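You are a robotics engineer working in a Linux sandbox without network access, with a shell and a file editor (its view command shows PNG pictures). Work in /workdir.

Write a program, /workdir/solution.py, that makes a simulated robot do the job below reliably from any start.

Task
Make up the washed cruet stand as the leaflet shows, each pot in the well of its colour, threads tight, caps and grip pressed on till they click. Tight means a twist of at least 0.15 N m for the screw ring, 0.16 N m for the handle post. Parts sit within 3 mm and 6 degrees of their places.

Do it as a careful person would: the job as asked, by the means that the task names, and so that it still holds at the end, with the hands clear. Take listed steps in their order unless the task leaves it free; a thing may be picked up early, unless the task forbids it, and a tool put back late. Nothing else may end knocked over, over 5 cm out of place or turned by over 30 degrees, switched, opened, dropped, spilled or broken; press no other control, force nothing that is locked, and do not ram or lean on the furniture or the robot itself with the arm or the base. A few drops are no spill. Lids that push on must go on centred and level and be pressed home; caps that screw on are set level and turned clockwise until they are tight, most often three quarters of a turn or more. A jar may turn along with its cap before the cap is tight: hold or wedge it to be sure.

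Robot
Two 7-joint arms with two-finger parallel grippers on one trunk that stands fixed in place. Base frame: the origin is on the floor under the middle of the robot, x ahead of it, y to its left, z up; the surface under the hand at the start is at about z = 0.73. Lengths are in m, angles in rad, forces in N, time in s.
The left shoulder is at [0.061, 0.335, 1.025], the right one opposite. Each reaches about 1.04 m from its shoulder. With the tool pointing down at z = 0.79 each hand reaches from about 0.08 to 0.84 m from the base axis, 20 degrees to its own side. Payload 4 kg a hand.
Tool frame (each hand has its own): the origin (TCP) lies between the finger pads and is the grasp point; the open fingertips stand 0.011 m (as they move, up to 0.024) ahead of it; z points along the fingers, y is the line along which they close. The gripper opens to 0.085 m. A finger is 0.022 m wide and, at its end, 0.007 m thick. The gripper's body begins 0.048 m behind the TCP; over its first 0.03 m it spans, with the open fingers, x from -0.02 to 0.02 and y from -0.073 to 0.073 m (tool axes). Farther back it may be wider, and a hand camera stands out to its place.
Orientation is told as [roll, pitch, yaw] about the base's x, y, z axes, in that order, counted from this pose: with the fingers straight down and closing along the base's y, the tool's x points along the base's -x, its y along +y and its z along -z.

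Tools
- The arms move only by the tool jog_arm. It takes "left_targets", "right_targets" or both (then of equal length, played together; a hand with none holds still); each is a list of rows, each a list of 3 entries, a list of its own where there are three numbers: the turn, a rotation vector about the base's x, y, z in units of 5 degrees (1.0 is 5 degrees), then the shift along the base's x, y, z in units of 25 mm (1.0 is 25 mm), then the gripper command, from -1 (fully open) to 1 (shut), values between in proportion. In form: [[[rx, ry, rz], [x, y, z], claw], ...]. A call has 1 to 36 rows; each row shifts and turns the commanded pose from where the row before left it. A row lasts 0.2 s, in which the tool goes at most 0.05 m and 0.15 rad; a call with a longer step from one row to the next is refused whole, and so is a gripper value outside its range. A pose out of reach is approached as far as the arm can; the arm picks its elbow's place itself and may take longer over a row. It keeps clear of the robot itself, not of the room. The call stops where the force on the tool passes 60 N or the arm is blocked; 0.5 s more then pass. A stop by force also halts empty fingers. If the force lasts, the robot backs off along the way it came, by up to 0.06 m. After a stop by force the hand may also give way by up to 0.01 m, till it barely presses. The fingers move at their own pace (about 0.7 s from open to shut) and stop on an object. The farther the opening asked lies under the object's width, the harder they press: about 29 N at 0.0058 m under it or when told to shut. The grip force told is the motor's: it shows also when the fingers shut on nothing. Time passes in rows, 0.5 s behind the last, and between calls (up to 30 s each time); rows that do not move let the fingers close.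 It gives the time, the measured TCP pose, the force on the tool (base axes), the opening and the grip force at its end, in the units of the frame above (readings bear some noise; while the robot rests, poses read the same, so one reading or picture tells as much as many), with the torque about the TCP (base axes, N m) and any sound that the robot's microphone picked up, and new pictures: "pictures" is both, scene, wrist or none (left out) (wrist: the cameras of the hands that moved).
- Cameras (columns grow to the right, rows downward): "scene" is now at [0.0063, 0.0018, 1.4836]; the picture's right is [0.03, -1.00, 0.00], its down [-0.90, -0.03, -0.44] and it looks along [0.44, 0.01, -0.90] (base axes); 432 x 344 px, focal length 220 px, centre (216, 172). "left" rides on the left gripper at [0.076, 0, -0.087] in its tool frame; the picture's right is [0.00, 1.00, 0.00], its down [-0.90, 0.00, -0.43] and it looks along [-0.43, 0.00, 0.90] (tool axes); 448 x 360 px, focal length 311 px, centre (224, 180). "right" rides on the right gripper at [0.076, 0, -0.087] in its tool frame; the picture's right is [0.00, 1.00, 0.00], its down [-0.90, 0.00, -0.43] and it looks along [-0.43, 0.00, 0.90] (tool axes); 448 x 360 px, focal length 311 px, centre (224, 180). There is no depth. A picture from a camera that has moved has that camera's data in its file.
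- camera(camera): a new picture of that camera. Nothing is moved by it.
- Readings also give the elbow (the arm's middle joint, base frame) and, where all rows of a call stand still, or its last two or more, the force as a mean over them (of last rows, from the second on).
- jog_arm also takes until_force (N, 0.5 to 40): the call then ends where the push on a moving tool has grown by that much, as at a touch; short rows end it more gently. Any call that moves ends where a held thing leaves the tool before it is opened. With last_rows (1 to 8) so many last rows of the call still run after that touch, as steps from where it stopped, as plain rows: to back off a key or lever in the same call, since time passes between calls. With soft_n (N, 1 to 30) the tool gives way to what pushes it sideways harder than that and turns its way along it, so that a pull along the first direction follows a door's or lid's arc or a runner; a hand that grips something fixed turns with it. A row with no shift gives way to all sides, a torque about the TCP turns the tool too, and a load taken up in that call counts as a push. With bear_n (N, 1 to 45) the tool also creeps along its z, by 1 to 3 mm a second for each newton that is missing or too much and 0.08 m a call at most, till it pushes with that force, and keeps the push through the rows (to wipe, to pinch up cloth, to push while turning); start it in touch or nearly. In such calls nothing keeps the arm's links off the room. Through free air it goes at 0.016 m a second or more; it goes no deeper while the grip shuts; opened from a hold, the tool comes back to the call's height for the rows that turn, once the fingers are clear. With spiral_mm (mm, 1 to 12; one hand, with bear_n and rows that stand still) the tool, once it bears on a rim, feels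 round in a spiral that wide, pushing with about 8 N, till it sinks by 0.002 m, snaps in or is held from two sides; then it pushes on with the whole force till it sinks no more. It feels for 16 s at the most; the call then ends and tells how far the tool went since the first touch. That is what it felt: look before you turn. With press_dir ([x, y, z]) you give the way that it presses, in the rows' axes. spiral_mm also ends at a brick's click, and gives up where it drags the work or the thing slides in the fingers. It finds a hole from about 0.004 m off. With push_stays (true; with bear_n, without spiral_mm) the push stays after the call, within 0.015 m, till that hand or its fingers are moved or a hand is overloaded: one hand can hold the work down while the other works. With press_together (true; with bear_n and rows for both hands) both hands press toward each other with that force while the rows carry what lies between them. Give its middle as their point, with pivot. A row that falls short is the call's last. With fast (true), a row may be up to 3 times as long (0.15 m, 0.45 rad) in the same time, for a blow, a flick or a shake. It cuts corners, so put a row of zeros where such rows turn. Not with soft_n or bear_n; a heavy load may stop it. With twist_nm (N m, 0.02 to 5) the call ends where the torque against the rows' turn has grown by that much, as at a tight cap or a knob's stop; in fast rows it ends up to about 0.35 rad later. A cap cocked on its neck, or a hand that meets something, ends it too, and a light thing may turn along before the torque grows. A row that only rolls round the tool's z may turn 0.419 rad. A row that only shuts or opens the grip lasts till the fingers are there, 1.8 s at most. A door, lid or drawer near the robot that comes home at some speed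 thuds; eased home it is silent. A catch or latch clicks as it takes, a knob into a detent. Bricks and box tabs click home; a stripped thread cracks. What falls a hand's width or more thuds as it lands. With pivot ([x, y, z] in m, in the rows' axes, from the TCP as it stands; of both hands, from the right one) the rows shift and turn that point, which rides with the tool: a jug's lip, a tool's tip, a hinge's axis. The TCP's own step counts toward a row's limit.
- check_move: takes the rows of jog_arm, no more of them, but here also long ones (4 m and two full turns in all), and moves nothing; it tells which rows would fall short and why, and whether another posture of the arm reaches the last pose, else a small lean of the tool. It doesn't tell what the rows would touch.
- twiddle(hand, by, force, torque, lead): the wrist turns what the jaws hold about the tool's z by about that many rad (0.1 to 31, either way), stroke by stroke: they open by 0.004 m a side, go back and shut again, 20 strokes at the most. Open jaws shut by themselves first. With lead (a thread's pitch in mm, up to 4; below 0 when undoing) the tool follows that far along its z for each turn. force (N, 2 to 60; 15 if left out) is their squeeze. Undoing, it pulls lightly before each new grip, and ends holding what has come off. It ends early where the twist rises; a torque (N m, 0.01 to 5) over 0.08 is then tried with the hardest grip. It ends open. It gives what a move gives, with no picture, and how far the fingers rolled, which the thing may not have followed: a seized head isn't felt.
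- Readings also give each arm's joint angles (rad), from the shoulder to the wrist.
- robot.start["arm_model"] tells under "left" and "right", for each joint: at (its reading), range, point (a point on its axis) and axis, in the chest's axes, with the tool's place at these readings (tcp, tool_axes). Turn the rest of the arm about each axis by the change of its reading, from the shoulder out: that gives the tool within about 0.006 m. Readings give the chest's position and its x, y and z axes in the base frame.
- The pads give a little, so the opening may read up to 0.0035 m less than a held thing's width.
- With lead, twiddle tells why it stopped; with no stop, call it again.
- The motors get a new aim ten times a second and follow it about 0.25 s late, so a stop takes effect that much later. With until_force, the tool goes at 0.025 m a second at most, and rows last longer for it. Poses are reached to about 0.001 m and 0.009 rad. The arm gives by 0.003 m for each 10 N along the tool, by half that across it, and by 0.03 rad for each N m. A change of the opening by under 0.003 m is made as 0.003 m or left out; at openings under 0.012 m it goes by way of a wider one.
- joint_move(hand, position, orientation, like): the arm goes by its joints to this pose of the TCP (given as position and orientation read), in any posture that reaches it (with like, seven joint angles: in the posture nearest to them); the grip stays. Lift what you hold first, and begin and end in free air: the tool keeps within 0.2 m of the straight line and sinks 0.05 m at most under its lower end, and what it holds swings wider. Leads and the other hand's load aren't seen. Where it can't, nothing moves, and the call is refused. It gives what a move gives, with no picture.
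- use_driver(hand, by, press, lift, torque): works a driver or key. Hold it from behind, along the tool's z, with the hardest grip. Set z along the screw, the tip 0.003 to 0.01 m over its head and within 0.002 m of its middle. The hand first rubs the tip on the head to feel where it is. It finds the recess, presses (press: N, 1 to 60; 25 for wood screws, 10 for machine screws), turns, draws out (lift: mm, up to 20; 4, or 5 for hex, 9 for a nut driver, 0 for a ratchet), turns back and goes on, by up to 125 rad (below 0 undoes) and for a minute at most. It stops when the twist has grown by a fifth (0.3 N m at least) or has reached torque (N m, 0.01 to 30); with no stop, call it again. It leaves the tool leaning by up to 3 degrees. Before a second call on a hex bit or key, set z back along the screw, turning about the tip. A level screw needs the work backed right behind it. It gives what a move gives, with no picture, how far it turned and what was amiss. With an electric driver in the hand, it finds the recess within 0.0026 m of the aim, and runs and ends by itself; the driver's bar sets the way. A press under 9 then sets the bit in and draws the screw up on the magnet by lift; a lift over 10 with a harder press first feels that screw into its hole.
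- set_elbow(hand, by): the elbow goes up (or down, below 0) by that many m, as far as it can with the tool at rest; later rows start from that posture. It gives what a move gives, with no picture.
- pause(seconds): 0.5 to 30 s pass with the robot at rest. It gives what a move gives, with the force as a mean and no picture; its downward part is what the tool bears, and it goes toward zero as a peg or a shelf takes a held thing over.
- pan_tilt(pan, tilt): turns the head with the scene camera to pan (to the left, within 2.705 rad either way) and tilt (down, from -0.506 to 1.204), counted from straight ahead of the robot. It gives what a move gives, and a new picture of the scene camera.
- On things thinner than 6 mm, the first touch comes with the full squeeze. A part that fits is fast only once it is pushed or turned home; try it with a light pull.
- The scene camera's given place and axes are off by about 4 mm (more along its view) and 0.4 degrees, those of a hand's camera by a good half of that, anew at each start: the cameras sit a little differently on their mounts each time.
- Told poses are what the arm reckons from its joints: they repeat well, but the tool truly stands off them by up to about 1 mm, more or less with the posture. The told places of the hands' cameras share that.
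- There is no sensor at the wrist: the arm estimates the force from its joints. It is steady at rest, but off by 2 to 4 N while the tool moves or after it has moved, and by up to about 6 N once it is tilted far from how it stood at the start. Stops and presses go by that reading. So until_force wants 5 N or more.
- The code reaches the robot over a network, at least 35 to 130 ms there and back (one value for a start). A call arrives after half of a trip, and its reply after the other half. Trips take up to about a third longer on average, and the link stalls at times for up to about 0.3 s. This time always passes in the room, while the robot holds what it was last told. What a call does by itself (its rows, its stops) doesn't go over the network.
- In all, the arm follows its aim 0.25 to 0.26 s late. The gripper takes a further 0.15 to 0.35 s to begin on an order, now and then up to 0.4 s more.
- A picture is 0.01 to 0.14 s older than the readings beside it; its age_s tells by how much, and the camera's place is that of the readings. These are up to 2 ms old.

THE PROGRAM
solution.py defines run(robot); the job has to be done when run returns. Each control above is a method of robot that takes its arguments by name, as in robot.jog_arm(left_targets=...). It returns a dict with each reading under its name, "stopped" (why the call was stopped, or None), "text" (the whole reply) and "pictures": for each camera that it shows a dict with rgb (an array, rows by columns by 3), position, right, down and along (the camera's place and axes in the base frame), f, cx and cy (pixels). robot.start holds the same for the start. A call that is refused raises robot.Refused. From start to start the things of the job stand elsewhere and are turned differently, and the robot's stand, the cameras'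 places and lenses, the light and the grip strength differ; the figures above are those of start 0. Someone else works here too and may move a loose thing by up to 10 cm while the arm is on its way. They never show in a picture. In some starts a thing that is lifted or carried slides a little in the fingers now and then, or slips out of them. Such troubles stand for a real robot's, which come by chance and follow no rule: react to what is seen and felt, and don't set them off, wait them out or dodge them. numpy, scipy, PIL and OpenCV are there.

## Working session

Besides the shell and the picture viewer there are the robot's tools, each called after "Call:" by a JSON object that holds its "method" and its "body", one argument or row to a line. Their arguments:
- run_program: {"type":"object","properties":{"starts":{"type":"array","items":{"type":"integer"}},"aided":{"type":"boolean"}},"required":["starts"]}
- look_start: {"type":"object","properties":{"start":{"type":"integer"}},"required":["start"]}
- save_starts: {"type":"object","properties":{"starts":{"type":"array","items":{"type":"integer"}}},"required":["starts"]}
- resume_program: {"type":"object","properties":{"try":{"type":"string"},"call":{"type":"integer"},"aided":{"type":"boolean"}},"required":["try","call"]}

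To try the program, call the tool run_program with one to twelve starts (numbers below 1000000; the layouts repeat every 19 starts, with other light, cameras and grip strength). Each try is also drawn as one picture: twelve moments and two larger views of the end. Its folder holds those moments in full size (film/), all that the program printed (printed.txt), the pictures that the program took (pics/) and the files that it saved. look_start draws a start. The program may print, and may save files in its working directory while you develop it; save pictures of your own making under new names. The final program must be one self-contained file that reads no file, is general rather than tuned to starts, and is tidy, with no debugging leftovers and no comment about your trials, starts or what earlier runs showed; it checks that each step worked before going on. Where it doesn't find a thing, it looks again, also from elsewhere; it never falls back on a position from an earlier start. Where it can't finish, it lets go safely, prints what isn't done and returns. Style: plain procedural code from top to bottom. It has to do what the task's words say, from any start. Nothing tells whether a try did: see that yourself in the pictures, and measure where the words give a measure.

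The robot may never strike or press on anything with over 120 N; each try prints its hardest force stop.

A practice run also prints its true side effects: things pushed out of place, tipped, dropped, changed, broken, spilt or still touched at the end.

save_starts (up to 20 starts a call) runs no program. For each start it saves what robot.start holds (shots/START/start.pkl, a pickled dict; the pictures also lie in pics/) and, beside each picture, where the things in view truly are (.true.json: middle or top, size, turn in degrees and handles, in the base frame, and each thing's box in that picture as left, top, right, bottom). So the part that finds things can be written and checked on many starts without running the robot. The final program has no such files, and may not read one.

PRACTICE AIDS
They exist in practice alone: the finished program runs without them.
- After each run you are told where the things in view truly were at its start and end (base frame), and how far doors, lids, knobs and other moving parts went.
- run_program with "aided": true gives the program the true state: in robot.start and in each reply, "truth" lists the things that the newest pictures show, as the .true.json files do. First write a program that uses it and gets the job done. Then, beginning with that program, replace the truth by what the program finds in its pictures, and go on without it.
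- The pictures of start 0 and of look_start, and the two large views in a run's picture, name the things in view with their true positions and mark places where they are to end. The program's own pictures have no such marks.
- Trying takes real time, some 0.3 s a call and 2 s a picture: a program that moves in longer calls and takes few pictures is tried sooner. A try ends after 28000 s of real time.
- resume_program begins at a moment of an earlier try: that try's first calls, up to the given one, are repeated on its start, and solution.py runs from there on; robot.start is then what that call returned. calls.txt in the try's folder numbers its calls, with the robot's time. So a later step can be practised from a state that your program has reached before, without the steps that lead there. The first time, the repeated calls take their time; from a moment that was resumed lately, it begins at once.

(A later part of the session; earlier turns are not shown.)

```bash
cd /workdir && wc -l dev/src/* && ls runs | tail -12
```

```text
   88 dev/src/10_shapes.py
  137 dev/src/20_arm.py
  108 dev/src/30_clear.py
  154 dev/src/40_motion.py
  232 dev/src/50_edges.py
  103 dev/src/55_find.py
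  278 dev/src/57_parts.py
  158 dev/src/60_look.py
  140 dev/src/70_plan.py
  338 dev/src/80_work.py
 1736 total
015_start8
016_start8
017_start8
018_start20
019_start10
019_start2
019_start7
019_start8
020_start38
020_start42
020_start49
020_start56
```

```bash
cd /workdir && cat dev/src/10_shapes* dev/src/20_arm* dev/src/30_clear*
```

```text
"""Makes up the cruet stand as its leaflet shows, finding every part with the cameras."""
from functools import lru_cache
from itertools import product

import cv2
import numpy as np
from scipy.spatial.transform import Rotation

# ---------------------------------------------------------------------------------------------
# The kit. Every part is round: it is given by its profile, (radius, height) in mm.
# ---------------------------------------------------------------------------------------------

PROFILES = {
    'post': [(0, 0), (14.5, 0), (14.5, 18), (7.5, 18), (7.5, 135), (4, 135), (4, 147), (0, 147)],
    'cruet': [(0, 0), (23.5, 0), (24, 2), (24, 54), (23.3, 59), (21.6, 64), (18.8, 68.5),
              (13, 74), (13, 90), (9, 90), (9, 60), (0, 60)],
    'shaker': [(0, 0), (19.5, 0), (20, 2), (20, 45.5), (19, 48.5), (16, 51), (16, 66), (12.1, 66),
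               (12.1, 3), (0, 3)],
    'chilli pot': [(0, 0), (25.8, 0), (25.8, 44), (23, 44), (23, 3), (0, 3)],
    'toothpick pot': [(0, 0), (16.5, 0), (17, 1.5), (17, 49.2), (16.5, 50), (14.4, 50), (14.4, 60),
                      (11.6, 60), (11.6, 3), (0, 3)],
    'liner': [(0, 0), (21.6, 0), (21.6, 52), (19, 52), (19, 3), (0, 3)],
    'pourer': [(0, 0), (8.3, 0), (8.3, 9), (13, 9), (13, 16.2), (12.5, 17), (4.5, 17), (2.9, 31.3),
               (0, 31.3)],
    'sifter': [(0, 0), (12, 0), (12, 7), (15.5, 7), (15.5, 15), (0, 15)],
    'ring': [(11.2, 17), (17, 17), (17, 0), (20.5, 0), (20.5, 19.2), (11.2, 19.2), (11.2, 17)],
    'dust cap': [(0, 35), (14, 35), (14, 0), (17, 0), (17, 35.8), (15.5, 38), (0, 38)],
    'grip': [(0, 0), (10.7, 0), (10.7, 12), (17, 18.5), (17, 31), (11, 37), (0, 37)],
    'lid': [(0, 0), (18, 0), (18, 7.5), (24, 7.5), (24, 9.5), (22, 12.2), (6, 12.2), (6, 16.5),
            (8, 21), (8, 27), (6.5, 28), (0, 28)],
    'cap': [(0, 12), (15.5, 12), (15.5, 0), (18.6, 0), (18.6, 12.9), (16.6, 15), (0, 15)],
}
WELLS = {'brown': 24, 'green': 24, 'white': 20, 'blue': 20, 'yellow': 17, 'red': 26}
PROFILES.update({spot: [(r + 4.4, 16), (r + 4.4, 30), (r + 2.6, 30), (r + 0.8, 26.5), (r + 0.8, 18),
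                        (0, 18)] for spot, r in WELLS.items()},
                stud=[(3, 16), (3, 34), (0, 34)])
HEIGHT = {shape: max(z for _, z in p) / 1000 for shape, p in PROFILES.items()}
RADIUS = {shape: max(r for r, _ in p) / 1000 for shape, p in PROFILES.items()}

# How a standing part is held: the fingertips' height over its foot, and its width there (m).
GRASP = {
    'post': (0.105, 0.015), 'cruet': (0.044, 0.048), 'shaker': (0.032, 0.040),
    'chilli pot': (0.026, 0.052), 'toothpick pot': (0.032, 0.034), 'liner': (0.0425, 0.044),
    'pourer': (0.010, 0.026), 'sifter': (0.008, 0.031), 'ring': (0.005, 0.041),
    'dust cap': (0.016, 0.034), 'grip': (0.015, 0.034), 'lid': (0.016, 0.016),
    'cap': (0.004, 0.0365),
}

# The tray in its own frame (m): x along it, y toward the row of the stud, z up from its foot.
TRAY_HALF = np.array([0.145, 0.080])
TRAY_TOP, WELL_RIM, STUD_TOP = 0.016, 0.030, 0.034
SPOTS = {'stud': (0.0, 0.040), 'brown': (-0.085, 0.040), 'green': (0.085, 0.040),
         'white': (-0.108, -0.040), 'blue': (-0.038, -0.040), 'yellow': (0.030, -0.040),
         'red': (0.104, -0.040)}

TABLE_Z, BOARD_Z = 0.730, 0.738
BOARD_HALF = np.array([0.175, 0.460])
# The leaflet's face, from the middle of its lower edge: half its width, how far it leans back.
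LEAFLET_HALF, LEAFLET_LEAN, LEAFLET_HEIGHT = 0.210, 0.145, 0.265

# Colours against the board's: mean and spread of log red/green, blue/green and brightness.
COLOURS = {
    'red': ((0.95, 0.13, -0.90), (0.30, 0.15, 0.50)),
    'yellow': ((0.11, -0.72, -0.50), (0.08, 0.22, 0.40)),
    'green': ((-0.40, -0.12, -0.75), (0.09, 0.12, 0.40)),
    'blue': ((-0.35, 0.64, -0.95), (0.10, 0.13, 0.35)),
    'brown': ((0.22, -0.02, -1.10), (0.09, 0.11, 0.35)),
    'black': ((-0.08, 0.18, -1.20), (0.08, 0.13, 0.35)),
    'white': ((-0.08, 0.16, -0.20), (0.08, 0.12, 0.30)),
    'steel': ((-0.09, 0.17, -0.35), (0.09, 0.15, 0.50)),
}

# The leaflet's steps in their order: shape, colour, spot on the tray, and the height of the
# part's foot over the board once it is home.
STEPS = [
    ('post', 'steel', 'stud', 0.018),
    ('cruet', 'green', 'green', 0.018), ('cruet', 'brown', 'brown', 0.018),
    ('shaker', 'blue', 'blue', 0.018), ('shaker', 'white', 'white', 0.018),
    ('chilli pot', 'red', 'red', 0.018), ('toothpick pot', 'yellow', 'yellow', 0.018),
    ('liner', 'steel', 'red', 0.023),
    ('pourer', 'steel', 'green', 0.098), ('pourer', 'steel', 'brown', 0.098),
    ('sifter', 'steel', 'blue', 0.077), ('sifter', 'steel', 'white', 0.077),
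    ('ring', 'black', 'blue', 0.075), ('ring', 'black', 'white', 0.075),
    ('dust cap', 'red', 'green', 0.098), ('dust cap', 'red', 'brown', 0.098),
    ('grip', 'brown', 'stud', 0.153), ('lid', 'red', 'red', 0.068),
    ('cap', 'yellow', 'yellow', 0.068),
]


# ---------------------------------------------------------------------------------------------
# Geometry and the arms' kinematics
# ---------------------------------------------------------------------------------------------

HANDS = ('left', 'right')
UP = np.array([0.0, 0.0, 1.0])
TOOL_DOWN = np.diag([-1.0, 1.0, -1.0])
LENS = np.array([0.076, 0.0, -0.087])
LENS_ALONG = np.array([-0.4308, 0.0, 0.9024])
FULL_OPEN = 0.085
GIVE = 0.0006  # how much deeper than the tool its aim lies, for each newton that it presses with


class Trouble(Exception):
    """A step did not go as it should."""


class Thing:
    """A plain record."""

    def __init__(self, **fields):
        vars(self).update(fields)


def copy_of(thing, **changes):
    return Thing(**{**vars(thing), **changes})


def distance(a, b):
    return np.linalg.norm(a - b)


def unit(v):
    return v / (np.linalg.norm(v, axis=-1, keepdims=True) + 1e-12)


def wrap(angle):
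    return (angle + np.pi) % (2 * np.pi) - np.pi


def angle_between(a, b):
    return np.arccos(np.clip(a @ b, -1, 1))


def turn_z(angle):
    c, s = np.cos(angle), np.sin(angle)
    return np.array([[c, -s, 0], [s, c, 0], [0, 0, 1]])


def turn_y(angle):
    c, s = np.cos(angle), np.sin(angle)
    return np.array([[c, 0, s], [0, 1, 0], [-s, 0, c]])


def turn(vector):
    return Rotation.from_rotvec(vector).as_matrix()


def turn_vector(R):
    return Rotation.from_matrix(R).as_rotvec()


def turn_onto(a, b):
    """The least turn that takes direction a to direction b."""
    return turn(unit(np.cross(a, b)) * angle_between(a, b))


def tool_axes(yaw, lean=0.0):
    """Axes of a tool that points down; a lean above 0 raises its camera."""
    return turn_z(yaw) @ turn_y(lean) @ TOOL_DOWN


def read_arm(model, chest):
    """Shoulder, link lengths and joint senses, from the arm's model turned to its zero posture."""
    R, t, points, axes = np.eye(3), np.zeros(3), [], []
    for axis, point, at in zip(model['axis'], model['point'], model['at']):
        axes.append(R @ unit(np.array(axis)))
        points.append(R @ point + t)
        Q = turn(-at * axes[-1])
        R, t = Q @ R, Q @ (t - points[-1]) + points[-1]
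    heights = [points[1][2], points[3][2], points[5][2], (R @ model['tcp'] + t)[2]]
    return Thing(shoulder=points[1] + chest, links=np.diff(heights),
                           senses=np.sign(np.sum(axes, axis=1)),
                           limits=np.array(model['range'])[:, 1])


def posture(arm, p, R, swivel=0.0):
    """Joint angles for a tool pose with the elbow up (or swung aside), or None."""
    upper, fore, hand = arm.links
    wrist = p - hand * R[:, 2] - arm.shoulder
    cos_elbow = (wrist @ wrist - upper ** 2 - fore ** 2) / (2 * upper * fore)
    if abs(cos_elbow) > 0.999:
        return None
    elbow = np.arccos(cos_elbow)
    line = unit(wrist)
    above = unit(UP - line * line[2])
    rise = np.arctan2(fore * np.sin(elbow), upper + fore * cos_elbow)
    e = line * np.cos(rise) + np.sin(rise) * (above * np.cos(swivel)
                                              + np.cross(line, above) * np.sin(swivel))
    q1, q2 = np.arctan2(e[1], e[0]), np.arccos(np.clip(e[2], -1, 1))
    if e[:2] @ wrist[:2] < 0:
        q1, q2 = wrap(q1 + np.pi), -q2
    A = turn_z(q1) @ turn_y(q2)
    f = A.T @ (wrist - upper * e)
    q3 = np.arctan2(f[1], f[0])
    M = (A @ turn_z(q3) @ turn_y(elbow)).T @ R @ turn_z(np.pi)
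    q5, q6 = np.arctan2(M[1, 2], M[0, 2]), np.arccos(np.clip(M[2, 2], -1, 1))
    q7 = np.arctan2(M[2, 1], -M[2, 0])
    if abs(q5) > np.pi / 2:
        q5, q6, q7 = wrap(q5 + np.pi), -q6, wrap(q7 + np.pi)
    return np.array([q1, q2, q3, elbow, q5, q6, q7]) * arm.senses


def strain(arm, p, R):
    """How awkward a pose is for an arm: 0 is at ease, inf is out of its reach."""
    q = posture(arm, p, R)
    if q is None:
        return np.inf
    spare = arm.limits - np.abs(q)
    if spare[3] < 0.03 or q[3] < 0.3 or min(spare[1], spare[5]) < 0.1 or spare[6] < 0.3:
        return np.inf
    near_limit = np.maximum(0, 1 - np.array([spare[3] / 0.2, q[3] / 0.7, spare[5] / 0.3, spare[6]]))
    return near_limit.sum() + 0.5 * abs(q[4]) + 2 * max(0.0, 1 - abs(q[5]) / 0.3)



def bearing(arm, p):
    """The direction from an arm's shoulder to a point, seen from above."""
    return np.arctan2(p[1] - arm.shoulder[1], p[0] - arm.shoulder[0])


def within_reach(arm, p, R):
    """The point itself, or the nearest one on its level that the arm can stretch to."""
    wrist = p - arm.links[2] * R[:, 2] - arm.shoulder
    most = np.sqrt(max(0.0, (0.99 * arm.links[:2].sum()) ** 2 - wrist[2] ** 2))
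    return p - np.r_[unit(wrist[:2]) * max(0.0, np.hypot(*wrist[:2]) - most), 0]

# ---------------------------------------------------------------------------------------------
# Room for the hand
# ---------------------------------------------------------------------------------------------

def tip_reach(opening):
    """How far the fingertips stand ahead of the TCP."""
    return np.sqrt(0.0572 ** 2 - (opening / 2 - 0.0062) ** 2) - 0.0334


@lru_cache(maxsize=None)
def hand_points(opening_mm):
    """Points on the skin of the fingers, the gripper, the camera and the wrist (tool frame)."""
    half, tip = opening_mm / 2, 1000 * tip_reach(opening_mm / 1000)
    edge = np.array([(half, tip, 11), (half + 7, tip, 11), (half + 14, tip - 8, 11),
                     (half + 15, tip - 36, 11), (half + 28, tip - 41, 17),
                     (half + 33, tip - 50, 19), (63 + half / 4, -68 - half / 2, 19),
                     (38, -100, 20)])
    points = []
    for a, b in zip(edge, edge[1:]):
        for y, z, x in np.linspace(a, b, int(np.hypot(*(b - a)[:2]) / 8) + 2)[:-1]:
            points += [(sx * x, sy * y, z) for sx in (-1, -0.5, 0, 0.5, 1) for sy in (-1, 1)]
    points += [(x, y, z) for x in (-20, 0, 20) for y in range(-36, 37, 12) for z in (-46, -68, -90)]
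    points += [(r * np.cos(a), r * np.sin(a), z) for a in np.arange(16) * np.pi / 8
               for r, z in ((38, -102), (38, -125), (39, -150), (41, -180), (45, -215),
                            (48, -250), (50, -290), (50, -330))]
    points += [(x, y, z) for y in (-20, -7, 7, 20)
               for x, z in ((65, -95), (77, -89), (88, -85), (93, -96), (98, -107), (76, -116),
                            (52, -110), (-55, -87), (-55, -107), (-55, -127))]
    return np.array(points) / 1000


@lru_cache(maxsize=None)
def drums(shape):
    """A part's bulk as a stack of (radius, bottom, top)."""
    p = np.array(PROFILES[shape]) / 1000
    return [(max(a[0], b[0]), a[1], b[1]) for a, b in zip(p, p[1:]) if b[1] > a[1]]


def gap(outward):
    """Distance to a convex body, from how far a point lies outside each pair of its faces."""
    outward = np.array(outward)
    return np.linalg.norm(np.maximum(outward, 0), axis=0) + np.minimum(outward.max(axis=0), 0)


def part_gap(part, points):
    d = points - part.foot
    along = d @ part.axis
    across = np.linalg.norm(d - along[:, None] * part.axis, axis=1)
    return np.min([gap([across - r, np.maximum(lo - along, along - hi)])
                   for r, lo, hi in drums(part.shape)], axis=0)


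def slab_gap(slab, half, top, points):
    """Distance to a block that stands on the table, given its place and yaw."""
    local = np.abs((points - slab.foot) @ turn_z(slab.yaw))[:, :2] - half
    return gap([local[:, 0], local[:, 1], points[:, 2] - top])


def leaflet_gap(leaflet, points):
    """The leaflet leans back from its lower edge; the space behind it is kept free."""
    local = (points - leaflet.foot) @ turn_z(leaflet.yaw)
    before = local @ unit(np.array([-LEAFLET_HEIGHT, 0, LEAFLET_LEAN]))
    return gap([before, np.abs(local[:, 1]) - LEAFLET_HALF, local[:, 2] - LEAFLET_HEIGHT])


def ground_gap(job, points):
    return np.minimum(points[:, 2] - TABLE_Z, slab_gap(job.board, BOARD_HALF, BOARD_Z, points))


def on_tray(tray, spot, height=0.0):
    return tray.foot + turn_z(tray.yaw) @ np.array([*SPOTS[spot], height])


def wells_of(tray):
    return [Thing(shape=spot, foot=on_tray(tray, spot), axis=UP) for spot in SPOTS]


def located(job, but=()):
    """The parts whose places on the table or the tray are known."""
    return [part for part in job.parts if part.foot is not None and part not in but]


def room(job, points, but=()):
    """The least distance from the points to the tray, the leaflet and the parts."""
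    least = min(slab_gap(job.tray, TRAY_HALF, BOARD_Z + TRAY_TOP, points).min(),
                leaflet_gap(job.leaflet, points).min() - 0.012)
    for part in located(job, but) + wells_of(job.tray):
        near = points[((points - part.foot) ** 2).sum(axis=1) < (HEIGHT[part.shape] + 0.06) ** 2]
        if len(near):
            least = min(least, part_gap(part, near).min())
    return least


def hand_at(p, R, opening):
    return p + hand_points(int(round(opening * 1000))) @ R.T


def part_points(shape, foot, axis):
    """Points on a part's skin."""
    ring = np.array([(np.cos(a), np.sin(a), 0) for a in np.arange(12) * np.pi / 6])
    local = [r * ring + z * UP for r, lo, hi in drums(shape)
             for z in np.linspace(lo, hi, int((hi - lo) / 0.015) + 2)]
    return foot + np.vstack(local) @ turn_onto(UP, unit(axis + [1e-6, 0, 0])).T


def skin(part):
    return part_points(part.shape, part.foot, part.axis)
```

```bash
cd /workdir && cat dev/src/40_motion*
```

```text
# ---------------------------------------------------------------------------------------------
# Moving. A way is a list of tool poses, a row apart; a number in it sets the fingers' opening.
# ---------------------------------------------------------------------------------------------

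def ask(job, tool, **arguments):
    reply = getattr(job.robot, tool)(**arguments)
    if 'left_position' in reply:
        job.now = reply
    job.snapped |= 'snap' in reply['text']
    return reply


def pose(job, hand):
    """The measured pose of a tool."""
    R = Rotation.from_euler('xyz', job.now[hand + '_orientation']).as_matrix() @ TOOL_DOWN
    return np.array(job.now[hand + '_position']), R


def opening_of(job, hand):
    return job.now[hand + '_gripper_width']


def straight(start, p, R=None, step=0.043):
    """The straight way from one pose to another."""
    shift = p - start[0]
    spin = np.zeros(3) if R is None else turn_vector(R @ start[1].T)
    n = int(max(1, np.ceil(np.linalg.norm(shift) / step), np.ceil(np.linalg.norm(spin) / 0.14)))
    return [(start[0] + shift * k / n, turn(spin * k / n) @ start[1]) for k in range(1, n + 1)]


def swung(start, centre, angle, step=0.14):
    """The way on which a pose swings about the upright through a point."""
    n = int(abs(angle) / step) + 1
    return [(centre + turn_z(a) @ (start[0] - centre), turn_z(a) @ start[1])
            for a in angle * np.arange(1, n + 1) / n]


def follow_aim(job, hand, goal, reply, force):
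    """Keeps the program's idea of the commanded pose in step with the robot's."""
    p, R = pose(job, hand)
    off, spin = p - goal[0], turn_vector(R @ goal[1].T)
    if hand + ' hand out of reach' in reply['text'] or np.linalg.norm(spin) > 0.03:
        job.aim[hand] = (p - GIVE * force * UP, R)
    elif force or reply['stopped']:
        job.aim[hand] = (np.r_[goal[0][:2] if np.hypot(*off[:2]) < 0.002 else p[:2],
                               p[2] - GIVE * force], goal[1])
    else:
        job.aim[hand] = (p - 0.8 * np.clip(off, -0.0005, 0.0005), turn(0.2 * spin) @ goal[1])


def jog(job, hand, way, **options):
    """Takes a tool along a way; ends at the first stop."""
    while True:
        batch, way = way[:36], way[36:]
        rows, (p0, R0) = [], job.aim[hand]
        for item in batch:
            if np.isscalar(item):
                job.claw[hand], item = min(item, FULL_OPEN), (p0, R0)
            p, R = within_reach(job.arms[hand], *item), item[1]
            rows.append([(turn_vector(R @ R0.T) / np.radians(5)).tolist(),
                         ((p - p0) / 0.025).tolist(), float(1 - 2 * job.claw[hand] / FULL_OPEN)])
            p0, R0 = p, R
        wanted = {k: v for k, v in options.items() if k != 'pictures' or not way}
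        reply = ask(job, 'jog_arm', **{hand + '_targets': rows}, **wanted)
        follow_aim(job, hand, (p0, R0), reply, options.get('bear_n', 0))
        if reply['stopped'] or not way:
            return reply
        if not np.isscalar(way[0]):
            way = straight(job.aim[hand], *way[0], step=0.048) + way[1:]


def move(job, hand, way, look=False):
    """Goes a way that should be free; gives the hand's view from its end if that is asked for."""
    reply = jog(job, hand, way + way[-1:] * bool(look), pictures='wrist' if look else 'none')
    if reply['stopped']:
        raise Trouble('the %s hand was stopped: %s' % (hand, reply['stopped']))
    if look:
        view = make_view(reply['pictures'][hand], hand, opening_of(job, hand))
        remount(view, job.mounts[hand])
        return view


def joint_go(job, hand, p, R):
    """Goes by the joints to a pose, into the posture with the elbow up."""
    like = posture(job.arms[hand], p, R)
    reply = ask(job, 'joint_move', hand=hand, position=p.tolist(),
                orientation=Rotation.from_matrix(R @ TOOL_DOWN).as_euler('xyz').tolist(),
                **({} if like is None else {'like': like.tolist()}))
    job.aim[hand] = pose(job, hand) if reply['stopped'] else (p, R)
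    if reply['stopped']:
        raise Trouble('the %s hand was stopped: %s' % (hand, reply['stopped']))


def raised(job, hand, p, R):
    """The point over p at which the hand and its load pass over everything on the board."""
    tops = [skin(part)[:, 2].max() for part in located(job)] + [BOARD_Z + HEIGHT['post']]
    points, load = hand_points(30), job.held[hand]
    if load is not None:
        points = np.vstack([points, part_points(load.shape, load.grip_foot, load.grip_axis)])
    return np.array([p[0], p[1], max(p[2], max(tops) + 0.022 - (points @ R[2]).min())])


def sweep(job, hand, start, goal):
    """The way from start to goal that turns the way round which the wrist's last joint allows."""
    arm = job.arms[hand]
    total = goal[1] @ start[1].T
    yaw = np.arctan2(total[1, 0] - total[0, 1], total[0, 0] + total[1, 1])
    bearings = [bearing(arm, p - arm.links[2] * R[:, 2]) for p, R in (start, goal)]
    last = job.now[hand + '_joint angles'][6] * arm.senses[6]
    yaw += 2 * np.pi * np.round((last - yaw + wrap(bearings[1] - bearings[0])) / (2 * np.pi))
    rest, shift = turn_vector(turn_z(-yaw) @ total), goal[0] - start[0]
    n = int(max(1, np.ceil(np.linalg.norm(shift) / 0.043),
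                np.ceil((abs(yaw) + np.linalg.norm(rest)) / 0.145)))
    return [(start[0] + shift * t, turn_z(yaw * t) @ turn(rest * t) @ start[1])
            for t in np.arange(1, n + 1) / n]


def travel(job, hand, p, R, look=False):
    """Up, over everything, and to the cruising height over a point."""
    arm, (p0, R0) = job.arms[hand], job.aim[hand]
    high0, high1 = raised(job, hand, p0, R0), raised(job, hand, p, R)
    way, goal = straight((p0, R0), high0), within_reach(arm, high1, R)
    if max(R0[2, 2], R[2, 2]) < -0.9:
        view = move(job, hand, way + sweep(job, hand, (high0, R0), (high1, R)), look)
        wanted = posture(arm, goal, R)
        if distance(pose(job, hand)[0], goal) < 0.004 and (
                wanted is None or np.abs(wanted - job.now[hand + '_joint angles']).max() < 0.7):
            return view
        way = [job.aim[hand]]
    move(job, hand, way + straight(way[-1], way[-1][0] + 0.04 * UP))
    joint_go(job, hand, within_reach(arm, high1 + 0.04 * UP, R), R)
    return move(job, hand, straight(job.aim[hand], high1, R), look)


def parking_place(job, hand):
    """Out at a hand's own side, clear of the other hand and of the head's view."""
    return np.array([0.33, np.sign(job.arms[hand].shoulder[1]) * 0.62, 1.03])


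def is_parked(job, hand):
    return distance(job.aim[hand][0], parking_place(job, hand)) < 0.02


def park(job, hand):
    if not is_parked(job, hand):
        arm, p = job.arms[hand], parking_place(job, hand)
        last = job.now[hand + '_joint angles'][6] * arm.senses[6]
        travel(job, hand, p, tool_axes(bearing(arm, p) + np.pi - np.clip(last, -1.5, 1.5)))


def other_hand(hand):
    return HANDS[1 - HANDS.index(hand)]
```

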